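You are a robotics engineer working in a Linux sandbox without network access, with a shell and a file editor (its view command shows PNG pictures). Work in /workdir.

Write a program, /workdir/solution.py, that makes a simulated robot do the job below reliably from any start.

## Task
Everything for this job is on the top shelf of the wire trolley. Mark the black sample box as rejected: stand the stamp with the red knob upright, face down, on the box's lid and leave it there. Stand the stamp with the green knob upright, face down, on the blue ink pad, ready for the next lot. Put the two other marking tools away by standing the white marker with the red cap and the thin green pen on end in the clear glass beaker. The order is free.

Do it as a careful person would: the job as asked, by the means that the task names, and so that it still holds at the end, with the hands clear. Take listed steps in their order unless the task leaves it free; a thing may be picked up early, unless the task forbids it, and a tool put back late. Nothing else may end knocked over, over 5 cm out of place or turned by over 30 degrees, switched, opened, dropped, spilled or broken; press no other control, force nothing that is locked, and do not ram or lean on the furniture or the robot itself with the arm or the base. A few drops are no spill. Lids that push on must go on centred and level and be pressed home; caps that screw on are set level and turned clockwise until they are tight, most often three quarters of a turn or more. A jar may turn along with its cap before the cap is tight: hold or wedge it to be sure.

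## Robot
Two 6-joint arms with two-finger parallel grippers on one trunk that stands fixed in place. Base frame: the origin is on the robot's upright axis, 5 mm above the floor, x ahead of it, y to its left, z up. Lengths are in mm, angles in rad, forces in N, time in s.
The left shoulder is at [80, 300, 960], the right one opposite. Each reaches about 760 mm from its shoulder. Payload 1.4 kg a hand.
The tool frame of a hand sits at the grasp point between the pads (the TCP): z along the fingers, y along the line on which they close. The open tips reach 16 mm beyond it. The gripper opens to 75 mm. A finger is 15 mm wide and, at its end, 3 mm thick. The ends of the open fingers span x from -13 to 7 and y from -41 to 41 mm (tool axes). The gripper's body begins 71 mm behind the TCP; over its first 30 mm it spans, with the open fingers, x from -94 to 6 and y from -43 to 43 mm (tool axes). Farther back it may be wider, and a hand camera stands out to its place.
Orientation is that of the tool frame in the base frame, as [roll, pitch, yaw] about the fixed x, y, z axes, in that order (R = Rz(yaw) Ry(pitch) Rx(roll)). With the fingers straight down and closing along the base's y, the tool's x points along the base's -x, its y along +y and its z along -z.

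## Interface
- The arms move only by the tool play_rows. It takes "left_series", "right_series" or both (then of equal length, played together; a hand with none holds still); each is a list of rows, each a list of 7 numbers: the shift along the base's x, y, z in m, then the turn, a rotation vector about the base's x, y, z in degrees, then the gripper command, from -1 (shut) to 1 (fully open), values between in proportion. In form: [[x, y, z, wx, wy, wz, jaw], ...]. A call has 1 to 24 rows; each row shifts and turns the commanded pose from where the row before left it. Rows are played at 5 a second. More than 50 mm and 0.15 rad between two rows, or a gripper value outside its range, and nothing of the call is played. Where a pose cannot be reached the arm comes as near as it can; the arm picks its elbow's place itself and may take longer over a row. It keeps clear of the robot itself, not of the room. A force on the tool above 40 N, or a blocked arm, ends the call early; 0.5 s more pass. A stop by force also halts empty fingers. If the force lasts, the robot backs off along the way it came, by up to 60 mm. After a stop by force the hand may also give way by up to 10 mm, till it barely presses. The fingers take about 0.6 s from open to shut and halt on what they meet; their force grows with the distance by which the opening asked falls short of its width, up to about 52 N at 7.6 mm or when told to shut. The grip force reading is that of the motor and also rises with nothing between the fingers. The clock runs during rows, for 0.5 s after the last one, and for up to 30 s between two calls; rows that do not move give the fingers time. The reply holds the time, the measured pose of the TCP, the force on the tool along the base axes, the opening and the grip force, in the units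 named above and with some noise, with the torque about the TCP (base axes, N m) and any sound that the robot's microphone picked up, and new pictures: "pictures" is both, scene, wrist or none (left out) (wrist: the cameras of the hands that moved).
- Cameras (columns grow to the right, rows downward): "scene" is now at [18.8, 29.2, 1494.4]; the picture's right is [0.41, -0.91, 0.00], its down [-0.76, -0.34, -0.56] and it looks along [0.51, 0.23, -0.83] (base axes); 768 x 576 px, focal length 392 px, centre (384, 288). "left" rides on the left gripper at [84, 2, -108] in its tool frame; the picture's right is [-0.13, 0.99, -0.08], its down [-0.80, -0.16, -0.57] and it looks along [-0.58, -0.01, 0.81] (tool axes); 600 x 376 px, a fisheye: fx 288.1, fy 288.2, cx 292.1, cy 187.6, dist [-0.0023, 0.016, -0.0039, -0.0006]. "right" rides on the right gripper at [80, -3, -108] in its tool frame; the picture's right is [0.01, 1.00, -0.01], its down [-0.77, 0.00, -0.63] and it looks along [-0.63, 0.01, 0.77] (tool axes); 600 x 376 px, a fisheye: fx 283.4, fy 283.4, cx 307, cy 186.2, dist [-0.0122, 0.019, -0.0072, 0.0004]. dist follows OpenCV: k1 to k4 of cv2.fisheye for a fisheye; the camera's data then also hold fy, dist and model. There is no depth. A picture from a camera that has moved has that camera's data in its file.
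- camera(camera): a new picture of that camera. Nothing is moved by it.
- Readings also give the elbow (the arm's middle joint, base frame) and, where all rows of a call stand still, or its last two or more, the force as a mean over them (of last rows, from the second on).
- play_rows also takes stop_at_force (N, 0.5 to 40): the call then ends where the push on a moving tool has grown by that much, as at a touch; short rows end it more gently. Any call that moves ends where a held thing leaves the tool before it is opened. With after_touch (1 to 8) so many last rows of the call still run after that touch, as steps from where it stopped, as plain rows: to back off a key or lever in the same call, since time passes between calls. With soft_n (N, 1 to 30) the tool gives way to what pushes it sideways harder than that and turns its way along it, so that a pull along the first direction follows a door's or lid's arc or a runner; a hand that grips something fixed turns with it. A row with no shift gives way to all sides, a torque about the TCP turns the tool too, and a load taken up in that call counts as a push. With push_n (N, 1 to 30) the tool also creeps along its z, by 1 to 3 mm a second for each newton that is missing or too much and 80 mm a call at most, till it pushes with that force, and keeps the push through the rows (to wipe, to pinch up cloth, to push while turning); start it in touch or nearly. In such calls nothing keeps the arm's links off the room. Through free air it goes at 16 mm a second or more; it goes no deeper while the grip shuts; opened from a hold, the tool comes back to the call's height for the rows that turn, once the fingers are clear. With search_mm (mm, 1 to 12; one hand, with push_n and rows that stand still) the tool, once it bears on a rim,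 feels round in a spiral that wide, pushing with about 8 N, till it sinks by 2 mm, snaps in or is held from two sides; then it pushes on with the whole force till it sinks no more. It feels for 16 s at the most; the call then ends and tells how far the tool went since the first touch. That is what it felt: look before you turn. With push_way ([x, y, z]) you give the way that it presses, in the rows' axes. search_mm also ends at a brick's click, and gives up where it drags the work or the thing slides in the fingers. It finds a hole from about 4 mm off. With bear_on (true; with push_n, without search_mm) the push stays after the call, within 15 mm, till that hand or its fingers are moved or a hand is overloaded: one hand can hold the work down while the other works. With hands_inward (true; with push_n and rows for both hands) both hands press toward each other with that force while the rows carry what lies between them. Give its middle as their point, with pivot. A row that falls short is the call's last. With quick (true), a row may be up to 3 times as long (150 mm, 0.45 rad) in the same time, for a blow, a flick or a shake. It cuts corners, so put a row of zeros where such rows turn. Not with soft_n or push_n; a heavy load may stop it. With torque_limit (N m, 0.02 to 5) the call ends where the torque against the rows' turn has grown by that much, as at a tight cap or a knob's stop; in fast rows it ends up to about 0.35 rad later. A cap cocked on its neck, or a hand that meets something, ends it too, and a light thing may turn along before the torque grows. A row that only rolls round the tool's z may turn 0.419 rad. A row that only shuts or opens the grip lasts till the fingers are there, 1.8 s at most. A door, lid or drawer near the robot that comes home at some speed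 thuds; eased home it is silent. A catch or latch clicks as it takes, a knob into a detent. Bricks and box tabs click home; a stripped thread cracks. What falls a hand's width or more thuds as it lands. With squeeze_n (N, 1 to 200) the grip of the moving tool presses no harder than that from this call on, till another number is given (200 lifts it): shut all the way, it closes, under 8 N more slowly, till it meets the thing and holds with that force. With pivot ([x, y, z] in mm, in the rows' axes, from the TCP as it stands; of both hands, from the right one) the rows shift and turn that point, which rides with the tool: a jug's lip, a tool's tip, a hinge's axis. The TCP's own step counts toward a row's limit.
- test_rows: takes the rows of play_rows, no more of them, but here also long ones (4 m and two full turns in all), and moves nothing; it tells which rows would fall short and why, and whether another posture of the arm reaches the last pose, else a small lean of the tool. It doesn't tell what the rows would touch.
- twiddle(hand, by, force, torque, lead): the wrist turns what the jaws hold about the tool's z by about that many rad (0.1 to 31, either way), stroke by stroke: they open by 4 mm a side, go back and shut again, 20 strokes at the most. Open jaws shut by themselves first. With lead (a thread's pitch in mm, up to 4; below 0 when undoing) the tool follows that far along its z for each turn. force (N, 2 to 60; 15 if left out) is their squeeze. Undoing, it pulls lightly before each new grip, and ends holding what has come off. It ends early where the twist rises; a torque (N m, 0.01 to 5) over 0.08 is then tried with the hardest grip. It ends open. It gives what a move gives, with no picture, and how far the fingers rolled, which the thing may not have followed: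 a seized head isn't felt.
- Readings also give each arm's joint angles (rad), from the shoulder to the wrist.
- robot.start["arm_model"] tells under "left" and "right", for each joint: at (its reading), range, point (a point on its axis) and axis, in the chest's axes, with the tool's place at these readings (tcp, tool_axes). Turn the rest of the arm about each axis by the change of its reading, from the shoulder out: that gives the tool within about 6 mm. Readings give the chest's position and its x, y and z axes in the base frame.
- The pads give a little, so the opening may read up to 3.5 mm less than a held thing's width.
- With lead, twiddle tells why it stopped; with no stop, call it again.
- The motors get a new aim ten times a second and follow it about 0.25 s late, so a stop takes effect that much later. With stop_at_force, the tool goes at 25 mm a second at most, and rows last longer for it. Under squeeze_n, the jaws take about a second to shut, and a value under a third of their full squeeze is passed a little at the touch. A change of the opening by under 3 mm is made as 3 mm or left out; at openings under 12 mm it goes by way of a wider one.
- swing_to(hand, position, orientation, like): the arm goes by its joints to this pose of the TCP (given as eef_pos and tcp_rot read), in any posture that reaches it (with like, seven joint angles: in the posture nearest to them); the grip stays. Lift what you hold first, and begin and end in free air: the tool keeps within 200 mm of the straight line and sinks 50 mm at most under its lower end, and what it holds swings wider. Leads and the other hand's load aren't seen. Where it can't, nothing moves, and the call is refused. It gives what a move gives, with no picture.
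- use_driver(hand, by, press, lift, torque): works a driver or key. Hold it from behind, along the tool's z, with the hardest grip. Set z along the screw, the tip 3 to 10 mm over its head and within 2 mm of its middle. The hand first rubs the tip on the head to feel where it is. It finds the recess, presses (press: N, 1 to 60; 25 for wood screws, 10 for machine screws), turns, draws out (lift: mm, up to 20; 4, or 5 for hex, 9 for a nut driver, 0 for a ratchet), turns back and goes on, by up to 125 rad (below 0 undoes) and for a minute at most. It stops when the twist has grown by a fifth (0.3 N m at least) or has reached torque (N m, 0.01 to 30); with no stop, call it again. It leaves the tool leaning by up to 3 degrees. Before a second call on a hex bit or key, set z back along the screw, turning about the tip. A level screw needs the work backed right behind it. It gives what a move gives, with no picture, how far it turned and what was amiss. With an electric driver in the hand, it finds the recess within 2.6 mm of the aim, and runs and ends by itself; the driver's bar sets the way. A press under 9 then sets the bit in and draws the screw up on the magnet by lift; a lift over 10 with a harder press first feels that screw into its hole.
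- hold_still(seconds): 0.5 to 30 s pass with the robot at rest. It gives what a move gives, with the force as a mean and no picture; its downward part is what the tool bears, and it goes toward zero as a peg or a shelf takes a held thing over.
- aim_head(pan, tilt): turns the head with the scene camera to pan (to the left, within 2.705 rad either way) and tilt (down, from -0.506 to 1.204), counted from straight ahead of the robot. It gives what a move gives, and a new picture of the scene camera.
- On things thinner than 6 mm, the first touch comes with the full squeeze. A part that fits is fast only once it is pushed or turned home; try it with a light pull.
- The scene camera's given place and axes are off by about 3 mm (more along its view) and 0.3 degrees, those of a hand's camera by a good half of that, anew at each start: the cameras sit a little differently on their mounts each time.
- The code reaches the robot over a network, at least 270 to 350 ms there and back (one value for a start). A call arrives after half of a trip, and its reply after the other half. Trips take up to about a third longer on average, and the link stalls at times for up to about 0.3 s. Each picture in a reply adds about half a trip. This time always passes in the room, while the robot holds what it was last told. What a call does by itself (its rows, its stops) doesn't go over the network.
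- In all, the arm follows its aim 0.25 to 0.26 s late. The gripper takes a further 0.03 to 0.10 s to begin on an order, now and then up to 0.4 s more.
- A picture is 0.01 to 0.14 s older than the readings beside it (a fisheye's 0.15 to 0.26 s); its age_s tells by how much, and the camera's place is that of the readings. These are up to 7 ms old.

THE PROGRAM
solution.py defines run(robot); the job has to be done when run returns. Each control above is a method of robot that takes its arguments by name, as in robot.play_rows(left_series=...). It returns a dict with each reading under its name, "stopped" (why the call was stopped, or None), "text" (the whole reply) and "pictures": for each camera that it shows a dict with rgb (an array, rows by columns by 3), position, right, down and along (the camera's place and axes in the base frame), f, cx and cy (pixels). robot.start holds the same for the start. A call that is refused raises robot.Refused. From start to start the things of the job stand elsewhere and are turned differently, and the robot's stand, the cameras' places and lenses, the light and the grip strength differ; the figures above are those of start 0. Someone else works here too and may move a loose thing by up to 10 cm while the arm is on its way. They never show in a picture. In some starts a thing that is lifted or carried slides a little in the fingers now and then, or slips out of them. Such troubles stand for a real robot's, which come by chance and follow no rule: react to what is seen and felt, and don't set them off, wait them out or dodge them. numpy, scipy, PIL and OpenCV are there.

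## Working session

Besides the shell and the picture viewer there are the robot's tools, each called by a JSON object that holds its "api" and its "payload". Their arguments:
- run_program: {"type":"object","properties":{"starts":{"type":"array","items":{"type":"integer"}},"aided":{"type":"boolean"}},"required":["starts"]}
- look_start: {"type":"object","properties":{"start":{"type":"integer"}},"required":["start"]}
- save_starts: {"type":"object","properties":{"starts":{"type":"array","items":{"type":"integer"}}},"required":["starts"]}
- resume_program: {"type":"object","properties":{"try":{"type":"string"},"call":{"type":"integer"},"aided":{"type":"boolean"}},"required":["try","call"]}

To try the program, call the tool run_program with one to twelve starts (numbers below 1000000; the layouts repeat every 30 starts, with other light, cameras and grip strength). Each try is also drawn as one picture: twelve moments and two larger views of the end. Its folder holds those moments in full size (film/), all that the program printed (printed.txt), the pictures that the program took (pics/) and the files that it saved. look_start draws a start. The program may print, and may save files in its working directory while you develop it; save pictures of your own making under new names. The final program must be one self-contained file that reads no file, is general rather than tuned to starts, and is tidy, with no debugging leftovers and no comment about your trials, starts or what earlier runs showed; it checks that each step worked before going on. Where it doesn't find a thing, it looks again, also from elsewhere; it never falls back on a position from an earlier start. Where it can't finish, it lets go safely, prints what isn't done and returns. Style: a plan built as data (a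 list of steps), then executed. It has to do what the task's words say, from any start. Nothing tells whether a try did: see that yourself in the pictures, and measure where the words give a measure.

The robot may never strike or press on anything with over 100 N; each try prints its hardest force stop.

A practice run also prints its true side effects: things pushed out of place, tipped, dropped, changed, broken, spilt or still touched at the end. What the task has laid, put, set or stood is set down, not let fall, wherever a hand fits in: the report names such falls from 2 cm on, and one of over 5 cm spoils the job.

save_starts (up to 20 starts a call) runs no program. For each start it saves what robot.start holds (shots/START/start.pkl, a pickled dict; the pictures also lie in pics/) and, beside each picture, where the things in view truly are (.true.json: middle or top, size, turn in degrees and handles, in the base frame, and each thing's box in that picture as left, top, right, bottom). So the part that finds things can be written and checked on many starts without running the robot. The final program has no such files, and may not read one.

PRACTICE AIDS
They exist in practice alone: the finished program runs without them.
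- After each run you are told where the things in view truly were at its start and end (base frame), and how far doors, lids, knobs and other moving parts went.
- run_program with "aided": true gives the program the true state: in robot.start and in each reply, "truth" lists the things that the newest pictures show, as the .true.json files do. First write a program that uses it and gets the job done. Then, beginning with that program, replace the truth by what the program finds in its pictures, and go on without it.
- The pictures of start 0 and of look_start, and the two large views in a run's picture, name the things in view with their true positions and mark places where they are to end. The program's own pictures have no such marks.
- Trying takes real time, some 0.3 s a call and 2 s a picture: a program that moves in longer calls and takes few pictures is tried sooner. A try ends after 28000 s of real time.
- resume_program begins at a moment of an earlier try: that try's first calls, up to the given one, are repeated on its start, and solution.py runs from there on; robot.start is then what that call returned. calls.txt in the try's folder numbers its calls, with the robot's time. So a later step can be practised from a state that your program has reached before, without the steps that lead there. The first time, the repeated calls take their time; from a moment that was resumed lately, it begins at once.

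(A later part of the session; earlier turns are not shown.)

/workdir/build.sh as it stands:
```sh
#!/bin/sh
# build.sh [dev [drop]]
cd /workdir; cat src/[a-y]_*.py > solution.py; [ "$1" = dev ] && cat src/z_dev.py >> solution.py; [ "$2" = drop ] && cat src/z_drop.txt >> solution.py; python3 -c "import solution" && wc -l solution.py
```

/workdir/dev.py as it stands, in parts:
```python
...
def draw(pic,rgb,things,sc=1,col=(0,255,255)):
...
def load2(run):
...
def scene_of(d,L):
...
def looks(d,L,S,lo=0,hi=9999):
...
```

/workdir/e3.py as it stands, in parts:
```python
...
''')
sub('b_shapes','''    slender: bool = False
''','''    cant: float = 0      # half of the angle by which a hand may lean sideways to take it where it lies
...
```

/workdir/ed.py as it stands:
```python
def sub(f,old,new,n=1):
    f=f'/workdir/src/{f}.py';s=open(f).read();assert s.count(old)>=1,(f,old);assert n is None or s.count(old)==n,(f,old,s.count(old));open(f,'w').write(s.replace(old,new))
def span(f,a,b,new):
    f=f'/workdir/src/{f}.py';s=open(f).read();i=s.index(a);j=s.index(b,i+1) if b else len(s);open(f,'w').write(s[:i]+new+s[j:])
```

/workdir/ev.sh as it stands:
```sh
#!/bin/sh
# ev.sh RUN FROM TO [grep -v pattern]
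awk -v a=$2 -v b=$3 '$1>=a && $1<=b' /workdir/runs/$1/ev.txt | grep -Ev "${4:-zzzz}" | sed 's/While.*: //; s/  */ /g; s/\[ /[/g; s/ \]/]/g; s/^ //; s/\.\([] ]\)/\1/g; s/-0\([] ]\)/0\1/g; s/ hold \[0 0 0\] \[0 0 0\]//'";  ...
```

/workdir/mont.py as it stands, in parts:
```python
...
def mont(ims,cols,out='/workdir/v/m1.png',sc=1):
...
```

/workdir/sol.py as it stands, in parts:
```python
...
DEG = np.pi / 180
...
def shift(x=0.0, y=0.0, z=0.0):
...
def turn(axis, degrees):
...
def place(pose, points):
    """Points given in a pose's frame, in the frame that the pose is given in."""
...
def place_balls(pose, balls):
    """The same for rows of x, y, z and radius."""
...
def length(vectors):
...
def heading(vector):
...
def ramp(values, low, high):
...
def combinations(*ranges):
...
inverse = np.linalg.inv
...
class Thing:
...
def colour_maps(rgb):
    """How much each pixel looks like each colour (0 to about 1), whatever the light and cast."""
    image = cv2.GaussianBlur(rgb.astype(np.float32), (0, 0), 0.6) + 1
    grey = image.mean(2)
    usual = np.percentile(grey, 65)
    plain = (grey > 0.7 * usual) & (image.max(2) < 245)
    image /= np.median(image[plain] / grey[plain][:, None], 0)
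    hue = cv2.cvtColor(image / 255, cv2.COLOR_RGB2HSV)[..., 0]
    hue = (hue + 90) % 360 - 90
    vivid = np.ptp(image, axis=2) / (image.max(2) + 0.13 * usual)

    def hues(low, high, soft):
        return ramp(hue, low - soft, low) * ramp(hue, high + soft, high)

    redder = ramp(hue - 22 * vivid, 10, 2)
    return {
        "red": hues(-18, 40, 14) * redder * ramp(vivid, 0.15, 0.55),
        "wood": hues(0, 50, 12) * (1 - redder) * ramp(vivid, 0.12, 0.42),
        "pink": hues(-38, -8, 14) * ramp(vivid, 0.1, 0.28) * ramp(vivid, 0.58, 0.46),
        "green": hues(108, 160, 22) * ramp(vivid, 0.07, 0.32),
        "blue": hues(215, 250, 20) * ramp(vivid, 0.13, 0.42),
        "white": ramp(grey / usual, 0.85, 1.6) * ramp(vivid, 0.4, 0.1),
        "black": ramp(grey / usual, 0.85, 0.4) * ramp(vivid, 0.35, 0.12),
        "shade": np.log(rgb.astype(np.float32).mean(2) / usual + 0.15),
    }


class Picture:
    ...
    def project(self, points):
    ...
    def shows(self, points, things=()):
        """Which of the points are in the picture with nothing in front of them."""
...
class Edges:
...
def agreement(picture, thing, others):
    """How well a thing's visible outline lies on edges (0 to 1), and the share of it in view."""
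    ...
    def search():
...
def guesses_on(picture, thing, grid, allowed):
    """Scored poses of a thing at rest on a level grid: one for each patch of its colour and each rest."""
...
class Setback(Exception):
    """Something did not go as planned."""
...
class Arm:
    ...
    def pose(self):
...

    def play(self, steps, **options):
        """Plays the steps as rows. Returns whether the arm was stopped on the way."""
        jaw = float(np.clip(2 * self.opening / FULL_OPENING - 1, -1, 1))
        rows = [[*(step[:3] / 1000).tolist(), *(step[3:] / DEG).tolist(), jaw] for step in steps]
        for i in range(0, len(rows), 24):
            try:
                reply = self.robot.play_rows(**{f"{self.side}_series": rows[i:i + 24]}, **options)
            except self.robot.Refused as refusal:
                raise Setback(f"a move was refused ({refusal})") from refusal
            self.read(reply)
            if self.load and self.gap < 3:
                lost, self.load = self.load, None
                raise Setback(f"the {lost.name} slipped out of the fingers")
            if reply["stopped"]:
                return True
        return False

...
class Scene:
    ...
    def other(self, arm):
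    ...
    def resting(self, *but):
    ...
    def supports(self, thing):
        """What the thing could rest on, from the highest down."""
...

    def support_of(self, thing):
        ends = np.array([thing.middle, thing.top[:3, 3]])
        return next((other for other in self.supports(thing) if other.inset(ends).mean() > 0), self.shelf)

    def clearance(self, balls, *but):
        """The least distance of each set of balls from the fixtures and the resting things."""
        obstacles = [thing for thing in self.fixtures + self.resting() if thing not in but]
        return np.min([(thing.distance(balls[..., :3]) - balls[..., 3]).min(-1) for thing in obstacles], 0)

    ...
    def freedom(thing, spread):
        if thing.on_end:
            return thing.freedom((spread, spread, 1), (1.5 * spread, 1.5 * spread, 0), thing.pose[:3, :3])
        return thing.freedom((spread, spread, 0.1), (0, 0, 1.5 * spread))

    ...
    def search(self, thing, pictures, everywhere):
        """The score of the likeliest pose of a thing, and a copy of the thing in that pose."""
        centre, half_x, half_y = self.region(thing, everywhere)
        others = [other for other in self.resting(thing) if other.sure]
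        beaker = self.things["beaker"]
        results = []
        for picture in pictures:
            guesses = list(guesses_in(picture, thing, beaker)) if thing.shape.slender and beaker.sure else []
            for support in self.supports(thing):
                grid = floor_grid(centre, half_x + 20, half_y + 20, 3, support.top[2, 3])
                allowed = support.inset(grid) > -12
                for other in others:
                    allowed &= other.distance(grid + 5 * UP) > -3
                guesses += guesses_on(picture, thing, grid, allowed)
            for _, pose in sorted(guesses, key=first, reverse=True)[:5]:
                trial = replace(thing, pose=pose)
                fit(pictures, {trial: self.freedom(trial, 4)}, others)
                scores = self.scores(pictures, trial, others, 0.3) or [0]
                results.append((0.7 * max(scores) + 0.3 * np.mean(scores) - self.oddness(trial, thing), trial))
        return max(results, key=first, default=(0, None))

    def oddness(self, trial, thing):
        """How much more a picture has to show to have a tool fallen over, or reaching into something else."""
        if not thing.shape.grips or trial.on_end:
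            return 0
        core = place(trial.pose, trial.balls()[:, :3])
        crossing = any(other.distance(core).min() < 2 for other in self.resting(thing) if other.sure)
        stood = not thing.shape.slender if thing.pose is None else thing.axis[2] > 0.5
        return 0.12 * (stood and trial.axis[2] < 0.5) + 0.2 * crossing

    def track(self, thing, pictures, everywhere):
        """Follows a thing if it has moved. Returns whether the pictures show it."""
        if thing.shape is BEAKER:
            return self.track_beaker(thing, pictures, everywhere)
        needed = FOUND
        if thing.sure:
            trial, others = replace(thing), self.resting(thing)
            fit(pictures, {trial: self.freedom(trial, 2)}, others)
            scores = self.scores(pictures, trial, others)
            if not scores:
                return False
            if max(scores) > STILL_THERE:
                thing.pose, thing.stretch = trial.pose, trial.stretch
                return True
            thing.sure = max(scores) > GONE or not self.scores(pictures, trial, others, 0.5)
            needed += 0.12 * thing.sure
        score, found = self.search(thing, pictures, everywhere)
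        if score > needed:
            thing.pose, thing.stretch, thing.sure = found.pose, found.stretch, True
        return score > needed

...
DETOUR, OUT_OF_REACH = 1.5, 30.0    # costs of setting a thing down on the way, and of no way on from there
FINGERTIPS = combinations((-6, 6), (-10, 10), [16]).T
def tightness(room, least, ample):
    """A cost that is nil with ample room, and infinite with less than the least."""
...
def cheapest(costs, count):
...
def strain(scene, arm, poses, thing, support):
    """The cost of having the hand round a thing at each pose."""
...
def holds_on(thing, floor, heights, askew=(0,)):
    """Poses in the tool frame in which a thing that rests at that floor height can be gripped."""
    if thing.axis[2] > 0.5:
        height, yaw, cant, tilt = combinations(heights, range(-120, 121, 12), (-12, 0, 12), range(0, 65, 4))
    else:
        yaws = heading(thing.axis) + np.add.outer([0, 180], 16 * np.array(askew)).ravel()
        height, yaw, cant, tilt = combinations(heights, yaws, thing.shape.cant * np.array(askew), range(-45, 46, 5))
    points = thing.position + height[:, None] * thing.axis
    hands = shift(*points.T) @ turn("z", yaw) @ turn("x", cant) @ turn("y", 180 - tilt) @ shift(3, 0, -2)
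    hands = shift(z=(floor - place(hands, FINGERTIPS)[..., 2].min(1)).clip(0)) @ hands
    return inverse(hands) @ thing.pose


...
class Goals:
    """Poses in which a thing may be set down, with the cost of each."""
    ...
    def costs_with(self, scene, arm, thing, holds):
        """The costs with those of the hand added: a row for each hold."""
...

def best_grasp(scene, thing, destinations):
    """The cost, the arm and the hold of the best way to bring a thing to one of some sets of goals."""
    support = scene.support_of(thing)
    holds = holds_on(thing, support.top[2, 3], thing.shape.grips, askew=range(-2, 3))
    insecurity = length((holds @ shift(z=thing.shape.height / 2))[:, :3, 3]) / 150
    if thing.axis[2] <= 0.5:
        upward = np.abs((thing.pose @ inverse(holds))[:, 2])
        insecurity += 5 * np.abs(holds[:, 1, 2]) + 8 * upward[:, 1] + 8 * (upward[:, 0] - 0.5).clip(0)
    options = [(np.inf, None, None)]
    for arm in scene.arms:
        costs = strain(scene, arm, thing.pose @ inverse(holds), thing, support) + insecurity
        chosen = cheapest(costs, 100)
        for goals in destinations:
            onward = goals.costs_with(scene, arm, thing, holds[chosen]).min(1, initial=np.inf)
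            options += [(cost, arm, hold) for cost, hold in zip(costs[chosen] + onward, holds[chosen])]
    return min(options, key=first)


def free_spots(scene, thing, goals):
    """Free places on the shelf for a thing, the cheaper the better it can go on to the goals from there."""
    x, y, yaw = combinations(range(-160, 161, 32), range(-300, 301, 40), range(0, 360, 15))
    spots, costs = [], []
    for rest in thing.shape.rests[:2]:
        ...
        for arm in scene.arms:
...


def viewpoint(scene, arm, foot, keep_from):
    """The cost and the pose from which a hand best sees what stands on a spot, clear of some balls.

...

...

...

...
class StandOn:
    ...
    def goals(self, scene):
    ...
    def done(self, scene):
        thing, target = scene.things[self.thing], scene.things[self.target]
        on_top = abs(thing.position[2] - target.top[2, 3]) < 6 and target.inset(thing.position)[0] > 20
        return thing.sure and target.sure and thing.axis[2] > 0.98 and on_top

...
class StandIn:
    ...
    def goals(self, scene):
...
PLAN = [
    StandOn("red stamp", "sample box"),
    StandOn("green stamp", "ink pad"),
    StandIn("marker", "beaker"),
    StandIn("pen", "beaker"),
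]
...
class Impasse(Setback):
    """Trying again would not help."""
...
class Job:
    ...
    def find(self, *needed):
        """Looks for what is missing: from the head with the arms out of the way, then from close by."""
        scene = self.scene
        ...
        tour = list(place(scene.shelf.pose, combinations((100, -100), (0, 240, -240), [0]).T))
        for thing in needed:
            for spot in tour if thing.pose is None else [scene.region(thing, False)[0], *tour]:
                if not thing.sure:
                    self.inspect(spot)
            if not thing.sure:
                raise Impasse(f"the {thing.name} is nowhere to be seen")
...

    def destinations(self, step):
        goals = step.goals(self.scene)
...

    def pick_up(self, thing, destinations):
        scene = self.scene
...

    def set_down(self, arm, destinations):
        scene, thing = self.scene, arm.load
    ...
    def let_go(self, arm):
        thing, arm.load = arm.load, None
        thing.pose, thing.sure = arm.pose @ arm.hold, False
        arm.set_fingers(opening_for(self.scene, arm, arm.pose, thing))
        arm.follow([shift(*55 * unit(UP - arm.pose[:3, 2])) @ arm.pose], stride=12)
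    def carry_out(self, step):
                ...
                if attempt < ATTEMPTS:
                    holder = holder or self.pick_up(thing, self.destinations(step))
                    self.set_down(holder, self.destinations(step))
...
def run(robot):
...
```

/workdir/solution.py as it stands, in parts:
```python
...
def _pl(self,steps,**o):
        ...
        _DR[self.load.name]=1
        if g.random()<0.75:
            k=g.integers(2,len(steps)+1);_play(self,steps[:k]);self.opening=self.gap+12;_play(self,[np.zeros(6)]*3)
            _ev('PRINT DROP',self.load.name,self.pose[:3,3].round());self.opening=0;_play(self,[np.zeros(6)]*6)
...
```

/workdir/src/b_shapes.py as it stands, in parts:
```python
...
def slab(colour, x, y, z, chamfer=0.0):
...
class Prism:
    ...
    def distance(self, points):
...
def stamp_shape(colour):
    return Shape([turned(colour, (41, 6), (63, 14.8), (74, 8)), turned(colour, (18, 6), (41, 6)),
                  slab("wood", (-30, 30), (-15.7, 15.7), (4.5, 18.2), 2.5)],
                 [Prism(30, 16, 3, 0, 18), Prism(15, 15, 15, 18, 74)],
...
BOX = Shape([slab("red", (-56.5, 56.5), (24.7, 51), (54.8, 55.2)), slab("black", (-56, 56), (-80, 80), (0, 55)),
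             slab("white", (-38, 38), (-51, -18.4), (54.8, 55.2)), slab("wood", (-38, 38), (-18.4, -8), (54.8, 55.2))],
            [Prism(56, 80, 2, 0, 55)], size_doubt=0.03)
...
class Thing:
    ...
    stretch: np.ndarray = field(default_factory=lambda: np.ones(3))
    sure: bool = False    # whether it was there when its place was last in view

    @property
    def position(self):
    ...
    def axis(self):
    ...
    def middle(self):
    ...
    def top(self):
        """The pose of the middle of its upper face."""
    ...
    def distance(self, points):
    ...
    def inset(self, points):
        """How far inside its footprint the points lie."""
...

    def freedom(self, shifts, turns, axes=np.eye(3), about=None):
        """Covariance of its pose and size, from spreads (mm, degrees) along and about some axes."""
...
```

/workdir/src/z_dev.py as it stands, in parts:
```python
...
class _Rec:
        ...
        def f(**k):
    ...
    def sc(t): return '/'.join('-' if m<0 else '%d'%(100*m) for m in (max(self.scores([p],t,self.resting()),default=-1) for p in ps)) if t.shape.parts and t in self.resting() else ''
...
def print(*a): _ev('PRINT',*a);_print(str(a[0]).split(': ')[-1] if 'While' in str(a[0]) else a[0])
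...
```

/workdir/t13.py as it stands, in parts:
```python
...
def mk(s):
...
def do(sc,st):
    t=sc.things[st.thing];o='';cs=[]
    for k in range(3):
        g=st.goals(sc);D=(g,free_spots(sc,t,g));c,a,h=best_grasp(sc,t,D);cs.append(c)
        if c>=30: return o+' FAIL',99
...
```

{"api": "run_program", "payload": {"starts": [10,11,12,14,15,16], "aided": true}}

```text
start 10: the program ran to its end; ended at 538 s after 281 calls; force stops 0; side effects: none; picture: runs/011_start10/film.png
truly, at the start (base frame, mm): reject stamp middle [590.0, 118.0, 634.0], turned 3.0 degrees; sample box middle [443.0, 271.0, 609.0], turned 3.0 degrees; pass stamp middle [592.0, 248.0, 620.0], turned 3.0 degrees; ink pad middle [590.0, 118.0, 590.0], turned 3.0 degrees; marker pen middle [420.0, 101.0, 592.0], turned 3.0 degrees; lab beaker middle [586.0, -22.0, 631.0], turned 3.0 degrees; pen middle [468.0, -20.0, 588.0], turned 3.0 degrees; filled resin mould middle [614.0, 348.0, 596.0], turned 3.0 degrees
truly, at the end (base frame, mm): reject stamp middle [442.0, 271.0, 673.0], turned 22.0 degrees; sample box middle [443.0, 271.0, 609.0], turned 3.0 degrees; pass stamp middle [588.0, 118.0, 634.0], turned 3.0 degrees; ink pad middle [590.0, 118.0, 590.0], turned 3.0 degrees; marker pen middle [599.0, -34.0, 654.0], turned -32.0 degrees; lab beaker middle [587.0, -24.0, 631.0], turned 3.0 degrees; pen middle [587.0, -28.0, 654.0], turned -42.0 degrees
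truly, parts that move: bake oven door turns from 0 (shut) to 100 (open) degrees: 0 at the start, 0 to 0 on the way, 0 at the end; bake oven door latch turns from 0 (shut) to 90 (open) degrees: 0 at the start, 0 to 0 on the way, 0 at the end
the green stamp slipped out of the fingers.
the green stamp is no longer where it was.
the marker slipped out of the fingers.
the marker is no longer where it was.
the green stamp is no longer where it was.
the pen slipped out of the fingers.
the pen is no longer where it was.

start 11: the program ran to its end; ended at 573 s after 262 calls; force stops 0; side effects: pass stamp tipped; pass stamp was dropped, not set down; reject stamp was let fall 4 cm into its place; picture: runs/011_start11/film.png
truly, at the start (base frame, mm): reject stamp middle [477.0, 67.0, 641.0], turned 6.0 degrees; sample box middle [322.0, 211.0, 619.0], turned 6.0 degrees; pass stamp middle [473.0, 197.0, 627.0], turned 6.0 degrees; ink pad middle [477.0, 67.0, 597.0], turned 6.0 degrees; marker pen middle [308.0, 40.0, 599.0], turned 6.0 degrees; lab beaker middle [481.0, -73.0, 638.0], turned 6.0 degrees; pen middle [363.0, -78.0, 595.0], turned 6.0 degrees; filled resin mould middle [489.0, 297.0, 603.0], turned 6.0 degrees
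truly, at the end (base frame, mm): reject stamp middle [322.0, 204.0, 685.0], turned 15.0 degrees; sample box middle [322.0, 211.0, 619.0], turned 6.0 degrees; pass stamp middle [420.0, 213.0, 615.0], turned 112.0 degrees; ink pad middle [478.0, 66.0, 597.0], turned 5.0 degrees; marker pen middle [483.0, -89.0, 660.0], turned -72.0 degrees; lab beaker middle [481.0, -75.0, 638.0], turned 5.0 degrees; pen middle [496.0, -80.0, 656.0], turned -72.0 degrees; filled resin mould middle [489.0, 297.0, 603.0], turned 6.0 degrees
truly, parts that move: bake oven door turns from 0 (shut) to 100 (open) degrees: 0 at the start, 0 to 0 on the way, 0 at the end; bake oven door latch turns from 0 (shut) to 90 (open) degrees: 0 at the start, 0 to 0 on the way, 0 at the end
the red stamp slipped out of the fingers.
the red stamp is no longer where it was.
the green stamp slipped out of the fingers.
the green stamp is no longer where it was.
the green stamp is nowhere to be seen.
the marker slipped out of the fingers.
the green stamp is nowhere to be seen.
Not done: stand the green stamp on the ink pad.

start 12: the program ran to its end; ended at 496 s after 270 calls; force stops 0; side effects: reject stamp was dropped, not set down; reject stamp was let fall 8 cm into its place; picture: runs/011_start12/film.png
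truly, at the start (base frame, mm): reject stamp middle [543.0, -187.0, 627.0], turned -5.0 degrees; sample box middle [416.0, -16.0, 603.0], turned -5.0 degrees; pass stamp middle [562.0, -58.0, 613.0], turned -5.0 degrees; ink pad middle [543.0, -187.0, 583.0], turned -5.0 degrees; marker pen middle [372.0, -182.0, 585.0], turned -5.0 degrees; lab beaker middle [521.0, -325.0, 624.0], turned -5.0 degrees; pen middle [404.0, -308.0, 581.0], turned -5.0 degrees
truly, at the end (base frame, mm): reject stamp middle [414.0, -20.0, 667.0], turned 15.0 degrees; sample box middle [417.0, -16.0, 603.0], turned -5.0 degrees; pass stamp middle [544.0, -188.0, 627.0], turned -4.0 degrees; ink pad middle [543.0, -186.0, 583.0], turned -5.0 degrees; marker pen middle [540.0, -334.0, 647.0], turned -20.0 degrees; lab beaker middle [523.0, -325.0, 624.0], turned -5.0 degrees; pen middle [533.0, -319.0, 642.0], turned 11.0 degrees
truly, parts that move: bake oven door latch turns from 0 (shut) to 90 (open) degrees: 0 at the start, 0 to 0 on the way, 0 at the end; bake oven door turns from 0 (shut) to 100 (open) degrees: 0 at the start, 0 to 0 on the way, 0 at the end
the red stamp slipped out of the fingers.
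the red stamp is no longer where it was.
the marker slipped out of the fingers.
the marker is no longer where it was.
the pen slipped out of the fingers.
the pen is no longer where it was.

start 14: the program ran to its end; ended at 373 s after 156 calls; force stops 0; side effects: pass stamp tipped; reject stamp tipped; reject stamp was dropped, not set down; marker was dropped, not set down; reject stamp was let fall 10 cm into its place; picture: runs/011_start14/film.png
truly, at the start (base frame, mm): reject stamp middle [583.0, -71.0, 628.0], turned -5.0 degrees; sample box middle [457.0, 99.0, 606.0], turned -5.0 degrees; pass stamp middle [602.0, 57.0, 614.0], turned -5.0 degrees; ink pad middle [583.0, -71.0, 584.0], turned -5.0 degrees; marker pen middle [412.0, -66.0, 586.0], turned -5.0 degrees; lab beaker middle [561.0, -210.0, 625.0], turned -5.0 degrees; pen middle [444.0, -192.0, 582.0], turned -5.0 degrees; filled resin mould middle [637.0, 153.0, 590.0], turned -5.0 degrees
truly, at the end (base frame, mm): reject stamp middle [553.0, 43.0, 593.0], turned 6.0 degrees; sample box middle [457.0, 99.0, 606.0], turned -5.0 degrees; pass stamp middle [599.0, 121.0, 593.0], turned 10.0 degrees; ink pad middle [583.0, -71.0, 584.0], turned -5.0 degrees; marker pen middle [574.0, -192.0, 649.0], turned 71.0 degrees; lab beaker middle [563.0, -209.0, 625.0], turned -4.0 degrees; pen middle [578.0, -205.0, 646.0], turned 32.0 degrees
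truly, parts that move: bake oven door latch turns from 0 (shut) to 90 (open) degrees: 0 at the start, 0 to 0 on the way, 0 at the end; bake oven door turns from 0 (shut) to 100 (open) degrees: 0 at the start, 0 to 0 on the way, 0 at the end
the red stamp slipped out of the fingers.
the red stamp is no longer where it was.
no hand can bring the red stamp to its place.
no hand can bring the green stamp to its place.
the marker slipped out of the fingers.
the marker is no longer where it was.
the pen slipped out of the fingers.
the pen is no longer where it was.
no hand can bring the red stamp to its place.
no hand can bring the green stamp to its place.
Not done: stand the red stamp on the sample box.
Not done: stand the green stamp on the ink pad.

start 15: the program ran to its end; ended at 521 s after 283 calls; force stops 0; side effects: none; picture: runs/011_start15/film.png
truly, at the start (base frame, mm): reject stamp middle [542.0, -22.0, 636.0], turned 4.0 degrees; sample box middle [391.0, 127.0, 614.0], turned 4.0 degrees; pass stamp middle [541.0, 108.0, 622.0], turned 4.0 degrees; ink pad middle [542.0, -22.0, 592.0], turned 4.0 degrees; marker pen middle [372.0, -43.0, 594.0], turned 4.0 degrees; lab beaker middle [541.0, -162.0, 633.0], turned 4.0 degrees; pen middle [423.0, -163.0, 590.0], turned 4.0 degrees; filled resin mould middle [560.0, 208.0, 598.0], turned 4.0 degrees
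truly, at the end (base frame, mm): reject stamp middle [391.0, 125.0, 680.0], turned 14.0 degrees; sample box middle [391.0, 128.0, 614.0], turned 4.0 degrees; pass stamp middle [544.0, -23.0, 636.0], turned 4.0 degrees; ink pad middle [543.0, -23.0, 592.0], turned 4.0 degrees; marker pen middle [555.0, -173.0, 656.0], turned -77.0 degrees; lab beaker middle [544.0, -163.0, 633.0], turned 3.0 degrees; pen middle [556.0, -158.0, 650.0], turned -13.0 degrees
truly, parts that move: bake oven door latch turns from 0 (shut) to 90 (open) degrees: 0 at the start, 0 to 0 on the way, 0 at the end; bake oven door turns from 0 (shut) to 100 (open) degrees: 0 at the start, 0 to 0 on the way, 0 at the end
the marker slipped out of the fingers.
the marker is no longer where it was.
the pen slipped out of the fingers.
the pen is no longer where it was.

start 16: the program ran to its end; ended at 467 s after 200 calls; force stops 0; side effects: reject stamp tipped; reject stamp was dropped, not set down; reject stamp was let fall 6 cm into its place; picture: runs/011_start16/film.png
truly, at the start (base frame, mm): reject stamp middle [496.0, -17.0, 629.0], turned 6.0 degrees; sample box middle [340.0, 127.0, 606.0], turned 6.0 degrees; pass stamp middle [491.0, 113.0, 615.0], turned 6.0 degrees; ink pad middle [496.0, -17.0, 585.0], turned 6.0 degrees; marker pen middle [327.0, -44.0, 587.0], turned 6.0 degrees; lab beaker middle [500.0, -157.0, 625.0], turned 6.0 degrees; pen middle [382.0, -161.0, 583.0], turned 6.0 degrees; filled resin mould middle [507.0, 214.0, 591.0], turned 6.0 degrees
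truly, at the end (base frame, mm): reject stamp middle [338.0, 200.0, 650.0], turned 11.0 degrees; sample box middle [340.0, 127.0, 606.0], turned 6.0 degrees; pass stamp middle [491.0, 113.0, 615.0], turned 6.0 degrees; ink pad middle [495.0, -17.0, 585.0], turned 6.0 degrees; marker pen middle [512.0, -168.0, 648.0], turned -31.0 degrees; lab beaker middle [500.0, -157.0, 625.0], turned 6.0 degrees; pen middle [519.0, -155.0, 647.0], turned -39.0 degrees
truly, parts that move: bake oven door latch turns from 0 (shut) to 90 (open) degrees: 0 at the start, 0 to 0 on the way, 0 at the end
the red stamp slipped out of the fingers.
the red stamp is no longer where it was.
the red stamp is nowhere to be seen.
no hand can bring the green stamp to its place.
the pen slipped out of the fingers.
the pen is no longer where it was.
the red stamp is nowhere to be seen.
no hand can bring the green stamp to its place.
Not done: stand the red stamp on the sample box.
Not done: stand the green stamp on the ink pad.
```

```bash
cd /workdir && ./ev.sh 011_start11 40 75 'fix|settle' | cut -c1-130 | head -24; ./ev.sh 011_start16 18 40 'fix|settle'| cut -c1-130 | head -22; ./ev.sh 011_start14 18 34 'fix|settle'| cut -c1-130 | head -16
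```

```text
41 look sam+-/82 ink+93/96 red+-/78 gre+72/73 bea+ mar+89/94 pen+90/96 res+93/- rim [0@133, 11@6]
44 fingers l 0 28.7
47 look sam+-/82 ink+91/96 red+-/81 gre bea+ mar+88/94 pen+94/96 res+94/- rim [1@6, 12@1]
47 SET_DOWN 
49 PRINT DROP green stamp [479 68 727]
50 PRINT the green stamp slipped out of the fingers.
50 PICK_UP 
51 fingers l 53 53.5
52 travel l [465 199 718] y-24 t4
54 look sam+-/84 ink+96/96 red+-/78 gre?0/0 bea+ mar+93/93 pen+95/96 res+90/90 rim [13@1, 11@1]
54 PRINT the green stamp is no longer where it was.
55 travel l [290 370 970] y0 t0
56 look sam+82 ink+96 red+80 gre?0 bea+ mar+93 pen+96 res+95 rim [11@100]
56 INSPECT [467.40918633 198.21001988 585]
57 travel l [404 223 851] y100 t-10
59 look sam+76/83 ink+-/96 red+85/78 gre?0/0 bea+ mar+-/93 pen+-/96 res+95/86 rim [0@219, 14@100]
59 INSPECT [498.5413351 -15.01306732 585]
60 travel l [290 370 970] y0 t0
61 travel r [469 -61 800] y-80 t-10
63 look sam+-/84 ink+94/96 red+-/75 gre?-/0 bea+ mar+-/93 pen+94/96 res+-/95 rim [25@102, 4@101]
63 INSPECT [490.1654559 224.84073116 585]
64 travel r [290 -370 970] y0 t0
65 travel l [427 249 851] y100 t-10
67 look sam+83/84 ink+-/96 red+90/76 gre?0/0 bea+ mar+-/93 pen+-/96 res+95/92 rim [0@322, 11@100]
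19 fingers r 0 28.5
22 look sam+57/92 ink+76/80 red gre+62/77 bea+ mar+-/91 pen+-/94 res+87/45 rim [13@0, 2@73]
22 SET_DOWN 
24 PRINT DROP red stamp [348 135 755]
25 PRINT the red stamp slipped out of the fingers.
25 PICK_UP 
26 fingers r 53 53.0
27 travel r [495 -23 720] y23 t11
29 look sam+42/82 ink+95/95 red?0/0 gre+61/76 bea+ mar+-/91 pen+-/94 res+81/51 rim [6@1, 7@5]
29 PRINT the red stamp is no longer where it was.
30 travel r [290 -370 970] y0 t0
31 look sam+82 ink+96 red?0 gre+77 bea+ mar+91 pen+95 res+53 rim [18@86]
31 INSPECT [497.90415205 -20.88943907 577]
32 travel r [467 -76 829] y-59 t-19
34 look sam+-/81 ink+96/96 red?0/0 gre+70/76 bea+ mar+94/92 pen+89/91 res+-/52 rim [16@89, 15@86]
34 INSPECT [541.02573673 -93.69694867 577]
35 travel r [503 -135 780] y-80 t-19
37 look sam+-/81 ink+95/95 red?0/0 gre+-/77 bea+ mar+76/91 pen+94/90 res+-/50 rim [24@90, 12@86]
37 INSPECT [530.55708376 146.0746245 577]
38 travel r [290 -370 970] y0 t0
39 travel l [476 98 843] y-59 t0
19 fingers r 0 28.6
22 look sam+89/93 ink+92/93 red gre+60/76 bea+ mar+-/92 pen+-/95 res+86/92 rim [15@0, 0@5]
22 SET_DOWN 
24 PRINT DROP red stamp [549 -24 710]
25 PRINT the red stamp slipped out of the fingers.
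25 PICK_UP 
26 fingers r 53 52.7
27 travel r [574 -72 715] y24 t24
29 look sam+95/93 ink+93/96 red?0/0 gre?0/0 bea+ mar+-/91 pen+-/94 res+84/88 rim [0@115, 30@5]
29 PRINT the red stamp is no longer where it was.
30 travel r [290 -370 970] y0 t0
31 look sam+93 ink+96 red?0 gre?0 bea+ mar+92 pen+95 res+90 rim [41@102]
31 INSPECT [577.59718583 -70.58842116 569]
32 travel r [549 -115 787] y-80 t-10
34 look sam+-/93 ink+95/96 red?0/0 gre?-/0 bea+ mar+93/91 pen+89/94 res+-/91 rim [20@105, 40@102]
34 INSPECT [586.35896901 -150.18011925 569]
```

```bash
cd /workdir && cat >> dev.py <<'EOF'
def crop(p,rgb,things,at,k=2.5,r=100,label=''):
    k*=2 if p.fisheye is None else 1;u=(p.project(np.array(at,float))*k).astype(int).clip(0)
    im=np.pad(draw(p,rgb,things,k),((r,2*r),(r,2*r),(0,0)))[u[1]:u[1]+2*r,u[0]:u[0]+2*r].copy()
    if im.shape[:2]!=(2*r,2*r): im=np.zeros((2*r,2*r,3),'uint8')
    cv2.putText(im,label,(4,16),0,.5,(0,255,255),1);return im
EOF
cat > t20.py <<'EOF'
from dev import *
import time
ims=[]
for run,name,at,idx in(('011_start11','green stamp',(420,213,615),(54,59)),('011_start16','red stamp',(338,200,650),(41,60)),('011_start14','red stamp',(560,60,593),(29,34))):
    d,L,S=load2(run);sc=scene_of(d,L);n=0
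    for i,ps,rgbs,th in looks(d,L,S,*idx):
        if len(ps)>1 and not ps[0].shows(np.array([at],float))[0] or n>4: continue
        sc.things.update(th);t0=time.time();s,f=sc.search(th[name],ps,True);print(run,i,'%.2f'%s,f and (f.middle.round(),f.pose[2,:3].round(2)),'%.1fs'%(time.time()-t0))
        for p,rgb in list(zip(ps,rgbs))[:2 if n==0 else 1]: ims.append(crop(p,rgb,[f] if f else [],at,2.2,100,f'{run[-2:]} {i}'));n+=1
mont(ims,6)
EOF
python3 t20.py
```

```text
011_start11 56 0.54 (array([421., 212., 608.]), array([-0.95, -0.  , -0.31])) 0.4s
011_start11 59 0.60 (array([422., 214., 608.]), array([-0.95,  0.  , -0.31])) 0.7s
011_start16 45 0.53 (array([364., 215., 593.]), array([ 0.,  1., -0.])) 2.0s
011_start16 48 0.52 (array([364., 215., 593.]), array([ 0.,  1., -0.])) 2.0s
011_start16 56 0.52 (array([364., 215., 593.]), array([ 0.,  1., -0.])) 1.8s
011_start14 29 0.55 (array([552.,  46., 585.]), array([-0.,  1., -0.])) 2.2s
011_start14 31 0.58 (array([553.,  47., 585.]), array([-0.,  1.,  0.])) 0.9s
```

View /workdir/v/m1.png

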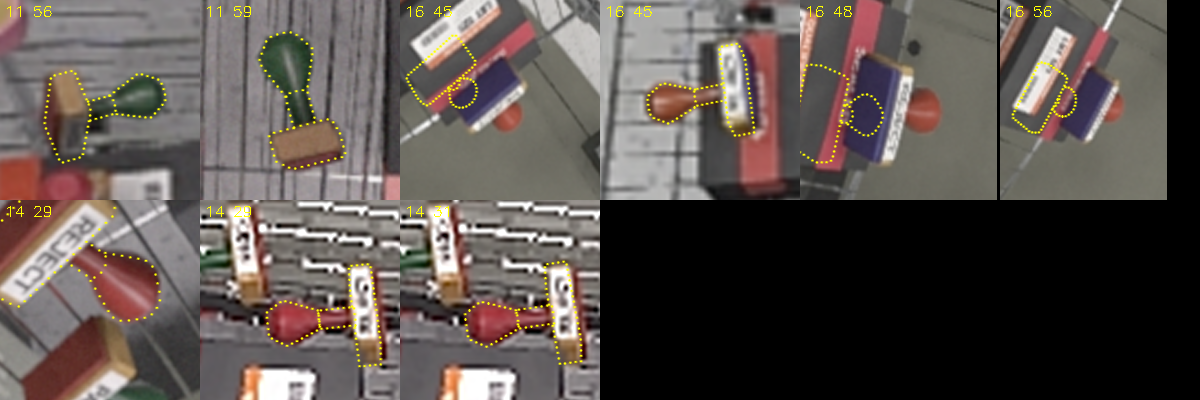

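```bash
cd /workdir && cat > e4.py <<'EOF'
from ed import *
sub('b_shapes','''    sure: bool = False    # whether it was there when its place was last in view
''','''    sure: bool = False       # whether it was there when its place was last in view
    dropped: bool = False    # whether it fell to where it is, and so may rest askew
''')
sub('b_shapes','''    def freedom(self''','''    def core(self):
        return place(self.pose, self.balls()[:, :3])

    def freedom(self''')
sub('e_arm','''                lost, self.load = self.load, None
                raise Setback(f"the {lost.name} slipped out of the fingers")''','''                raise Setback(f"the {self.unload(dropped=True).name} slipped out of the fingers")''')
sub('e_arm','''    def play(self''','''    def unload(self, dropped):
        """Takes note that the load leaves the hand and has to be found again. Returns it."""
        thing, self.load = self.load, None
        thing.pose, thing.sure, thing.dropped = self.pose @ self.hold, False, dropped
        return thing

    def play(self''')
sub('h_job','''        thing, arm.load = arm.load, None
        thing.pose, thing.sure = arm.pose @ arm.hold, False
''','''        thing = arm.unload(dropped=False)
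''')
span('f_scene','    def support_of','    def clearance','''    def support_of(self, thing):
        core = thing.core()
        return next((other for other in self.supports(thing)
                     if other.inset(core).max() > 0 and other.top[2, 3] < core[:, 2].min() + 3), self.shelf)

''')
sub('f_scene','''        return thing.freedom((spread, spread, 0.1)''','''        if thing.dropped:
            return thing.freedom([spread] * 3, [2.5 * spread] * 3)
        return thing.freedom((spread, spread, 0.1)''')
sub('f_scene','allowed = support.inset(grid) > -12','allowed = support.inset(grid) > (-12 if support is self.shelf else -60)')
sub('f_scene','''                guesses += guesses_on(picture, thing, grid, allowed)
''','''                guesses += [(score, pose) for score, pose in guesses_on(picture, thing, grid, allowed)
                            if self.support_of(replace(thing, pose=pose)) is support]
''')
span('f_scene','''                results.append((0.7''','    def track(self','''                results.append((0.7 * max(scores) + 0.3 * np.mean(scores) - self.oddness(trial, thing), trial))
        return max(results, key=first, default=(0, None))

    def oddness(self, trial, thing):
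        """How much more a picture has to show to have a tool fallen over, or reaching into something else."""
        if not thing.shape.grips or trial.on_end:
            return 0
        crossing = any(other.distance(trial.core()).min() < 0 for other in self.resting(thing) if other.sure)
        stood = not thing.shape.slender if thing.pose is None else thing.axis[2] > 0.5 and not thing.dropped
        return 0.12 * (stood and trial.axis[2] < 0.5) + 0.2 * crossing

''')
span('g_plan','def free_spots','def viewpoint','''def free_spots(scene, thing, rest, goals):
    """Free places for a thing to rest on the shelf, the cheaper the better it can go on to the goals."""
    x, y, yaw = combinations(range(-160, 161, 32), range(-300, 301, 40), range(0, 360, 15))
    poses = scene.shelf.pose @ shift(x, y) @ turn("z", yaw) @ rest
    balls = place_balls(poses, thing.balls())
    costs = tightness(scene.clearance(balls, thing, scene.shelf), 12, 35)
    costs += tightness(scene.shelf.inset(balls[..., :3]).min(1), 22, 50)
    costs += length(balls[..., :3].mean(1) - thing.middle) / 250 + np.sin(yaw * DEG) ** 6
    poses, costs = poses[np.isfinite(costs)], costs[np.isfinite(costs)]
    holds = holds_on(replace(thing, pose=rest), 0, thing.shape.grips[:1])
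    holds = holds[::1 + len(holds) // 70]
    onward = np.full(len(poses), OUT_OF_REACH)
    for arm in scene.arms:
        last = goals.costs_with(scene, arm, thing, holds).min(1, initial=np.inf)
        for i in cheapest(last, 8):
            onward = np.minimum(onward, last[i] + strain(scene, arm, poses @ inverse(holds[i]), thing, scene.shelf))
    costs += onward + DETOUR
    chosen = np.concatenate([cheapest(np.where(poses[:, 0, 1] * x + poses[:, 1, 1] * y > 0.7, costs, np.inf), 70)
                             for x, y in ((1, 0), (0, 1), (-1, 0), (0, -1))])
    return Goals(poses[chosen], costs[chosen], scene.shelf, stops=(25,))


def destinations(scene, step):
    """Sets of goals: the step's own, then stops on the way there, and for a fallen stamp stops on the way to those."""
    thing, chain = scene.things[step.thing], [step.goals(scene)]
    usual, present = thing.shape.rests[0], max(thing.shape.rests, key=lambda rest: rest[2, :3] @ thing.pose[2, :3])
    for rest in [usual] if present is usual else [usual, present]:
        chain.append(free_spots(scene, thing, rest, chain[-1]))
    return chain


''')
span('h_job','    def destinations','    def pick_up','')
sub('h_job','self.destinations(step)','destinations(scene, step)',3)
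sub('h_job','thing, destinations)','thing, chain)',2)
sub('h_job','arm, destinations):','arm, chain):')
sub('h_job','for goals in destinations\n','for goals in chain\n')
sub('g_plan','thing, destinations):','thing, chain):')
sub('g_plan','for goals in destinations:','for goals in chain:')
sub('h_job','''        if thing.axis[2] > 0.5:
            self.approach''','''        if thing.on_end or not thing.shape.slender:
            self.approach''')
sub('g_plan','''    hands = shift(z=(floor - place(hands, FINGERTIPS)[..., 2].min(1)).clip(0)) @ hands
''','''    lowest = floor if thing.shape.slender else floor + 4
    hands = shift(z=(lowest - place(hands, FINGERTIPS)[..., 2].min(1)).clip(0)) @ hands
''')
sub('g_plan','thing.axis[2] > 0.98 and on_top','thing.axis[2] > 0.98 and on_top and not thing.dropped')
sub('h_job','''            if not thing.sure:
                raise Impasse(f"the {thing.name} is nowhere''','''            if not thing.sure:
                thing.pose = None
                raise Impasse(f"the {thing.name} is nowhere''')
EOF
python3 e4.py; sed -i 's/g=st.goals(sc);D=(g,free_spots(sc,t,g))/D=destinations(sc,st);g=D[0]/; s/for k in range(3)/for k in range(5)/' t13.py
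cat > t21.py <<'EOF'
from dev import *
# agreement of stamps with the block's colour as wood / wood+white
R=[]
for run in sys.argv[1:]:
    d,L,S=load2(run)
    for i,ps,rgbs,th in looks(d,L,S):
        for p in ps:
            w=p.maps['wood'];alt=[w,np.maximum(w,p.maps['white']),np.maximum(w,p.maps['white']*cv2.dilate(cv2.blur(w,(3,3)),np.ones((15,15))).clip(0,.5)*2)]
            for n in('red stamp','green stamp'):
                if n in th and th[n].sure:
                    o=[]
                    for m in alt: p.maps['wood']=m;s,sh=agreement(p,th[n],list(th.values()));o.append(s)
                    if sh>.3: R.append([p.fisheye is None,th[n].axis[2]>.5]+o)
R=np.array(R)
for h in(0,1):
    for u in(0,1): B=R[(R[:,0]==h)&(R[:,1]==u),2:];len(B) and print('head',h,'upright',u,len(B),np.percentile(B,[10,50],axis=0).round(2).tolist())
EOF
python3 t21.py 010_start2 010_start3 010_start9 011_start14
```

```text
head 0 upright 0 32 [[0.39, 0.32, 0.32], [0.58, 0.69, 0.65]]
head 0 upright 1 142 [[0.48, 0.49, 0.49], [0.69, 0.7, 0.7]]
head 1 upright 0 34 [[0.61, 0.81, 0.76], [0.66, 0.88, 0.85]]
head 1 upright 1 171 [[0.61, 0.61, 0.61], [0.7, 0.71, 0.71]]
```

```bash
cd /workdir && cat > e5.py <<'EOF'
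from ed import *
sub('c_vision','''    redder = ramp(hue - 22 * vivid, 10, 2)
''','''    redder = ramp(hue - 22 * vivid, 10, 2)
    wood = hues(0, 50, 12) * (1 - redder) * ramp(vivid, 0.12, 0.42)
    white = ramp(grey / usual, 0.85, 1.6) * ramp(vivid, 0.4, 0.1)
''')
sub('c_vision','''        "wood": hues(0, 50, 12) * (1 - redder) * ramp(vivid, 0.12, 0.42),
''','''        "orange": wood,
        "labelled wood": np.maximum(wood, white),
''')
sub('c_vision','''"white": ramp(grey / usual, 0.85, 1.6) * ramp(vivid, 0.4, 0.1),''','"white": white,')
sub('b_shapes','slab("wood", (-30','slab("labelled wood", (-30')
sub('b_shapes',''' slab("wood", (-38''','''
             slab("orange", (-38''')
EOF
python3 e5.py; sed -i 's/sc.things.update(th);/sc.things.update(th);th[name].dropped=True;/' t20.py; python3 t20.py
cat > t22.py <<'EOF'
from t13 import *
s=int(sys.argv[1]);name=sys.argv[2];sc=mk(s);np.random.seed(0);rng=np.random.default_rng(s)
st=[x for x in PLAN if x.thing==name][0]
for x in PLAN[:PLAN.index(st)]: do(sc,x)
t=sc.things[name];b=sc.things[st.target];n=0;p0=t.position.copy()
while n<4:
    r=1+n%2
    t.pose=shift(*(b.position+p0)[:2]/2,sc.shelf.position[2])@shift(*rng.normal(0,40,2))@turn('z',rng.uniform(0,360))@t.shape.rests[r]
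    B=place_balls(t.pose,t.balls())
    if sc.clearance(B,t,sc.shelf)<3 or sc.shelf.inset(B[:,:3]).min()<5: continue
    n+=1;t0=time.time();print(s,name[0],r,t.middle[:2].round(),'h%d'%heading(t.axis),do(sc,st)[0],'%.0fs'%(time.time()-t0))
EOF
for s in 14 19 11; do python3 t22.py $s 'red stamp' & python3 t22.py $s 'green stamp'; wait; done
```

```text
011_start11 56 0.74 (array([421., 210., 607.]), array([-0.96, -0.11, -0.24])) 0.5s
011_start11 59 0.77 (array([423., 213., 603.]), array([-0.97,  0.03, -0.24])) 1.0s
011_start16 45 0.75 (array([341., 203., 649.]), array([-0.01,  1.  , -0.04])) 2.3s
011_start16 48 0.75 (array([342., 205., 650.]), array([-0.  ,  1.  , -0.04])) 2.4s
011_start16 56 0.76 (array([341., 203., 649.]), array([-0.01,  1.  , -0.05])) 2.3s
011_start14 29 0.86 (array([553.,  46., 584.]), array([-0.  ,  1.  , -0.02])) 3.2s
011_start14 31 0.93 (array([548.,  45., 592.]), array([-0.98,  0.15, -0.1 ])) 1.3s
14 r 1 [567.  -1.] h-34  FAIL 2s
14 r 2 [586.   8.] h-8  18.9r 1.3r -53/-29>15/77 6s
14 r 1 [565.  23.] h-7  FAIL 2s
14 r 2 [552.  -0.] h-9  15.2r 1.3r -53/-29>15/77 6s
14 g 1 [601.  50.] h78  14.1l 0.8r 48/27>-8/27 4s
14 g 2 [590. 113.] h22  18.4l 5.0r -98/-39>-15/67 5s
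14 g 1 [618.  16.] h61  22.5l 1.6r 48/27>-13/27 4s
14 g 2 [629.  28.] h55  23.9l 6.6r -23/-35>-15/73 4s
19 r 1 [579. -26.] h-135  9.1l -108/-19>6/70 2s
19 r 2 [597.  41.] h-94  18.2r -50/-19>48/78 2s
19 r 1 [519. -44.] h-179  5.5l 0/29>-133/-60 2s
19 r 2 [514. -25.] h-178  13.4l -2/40>91/-67 4s
19 g 1 [662.  31.] h8  FAIL 1s
19 g 2 [687.   8.] h17  FAIL 1s
19 g 1 [698.  25.] h75  FAIL 1s
19 g 2 [591. -13.] h166  16.8l 6.7r 1.0r -11/36>36/36 7s
11 r 1 [409. 121.] h-139  6.5l -139/-24>46/65 4s
11 r 2 [433. 174.] h143  12.1l 3.7l 17/45>-103/-63 7s
11 r 1 [393.  87.] h-85  7.7r 94/29>-53/-60 3s
11 r 2 [372.  97.] h-160  7.2l 19/45>-104/-63 4s
11 g 1 [454. 216.] h126  5.3l -37/25>-178/-64 2s
11 g 2 [531. 119.] h-18  9.7l 7.7r 0.6l -72/12>-23/12 9s
11 g 1 [491. 202.] h94  7.5l 94/-14>-84/75 2s
11 g 2 [504. 155.] h-6  9.2l 7.7r 0.6l -72/12>-23/12 8s
```

```bash
cd /workdir && cat > e6.py <<'EOF'
from ed import *
sub('h_job','''        for thing in needed:
            for spot''','''        for thing in needed:
            thing.sure &= not thing.dropped
            for spot''')
sub('h_job','"""Looks for what is missing: from','"""Looks for what is missing or fell: from')
sub('g_plan','target.inset(thing.position)[0] > 20','target.inset(thing.core()).min() > 15')
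EOF
python3 e6.py; sed -i "s/g.random()<0.75/g.random()<(.3 if self.load.shape.slender else 1)/; s/k=g.integers(2,len(steps)+1)/k=g.integers(2,len(steps)+self.load.shape.slender)/" src/z_drop.txt; ./build.sh dev drop
```

```text
1495 solution.py
```

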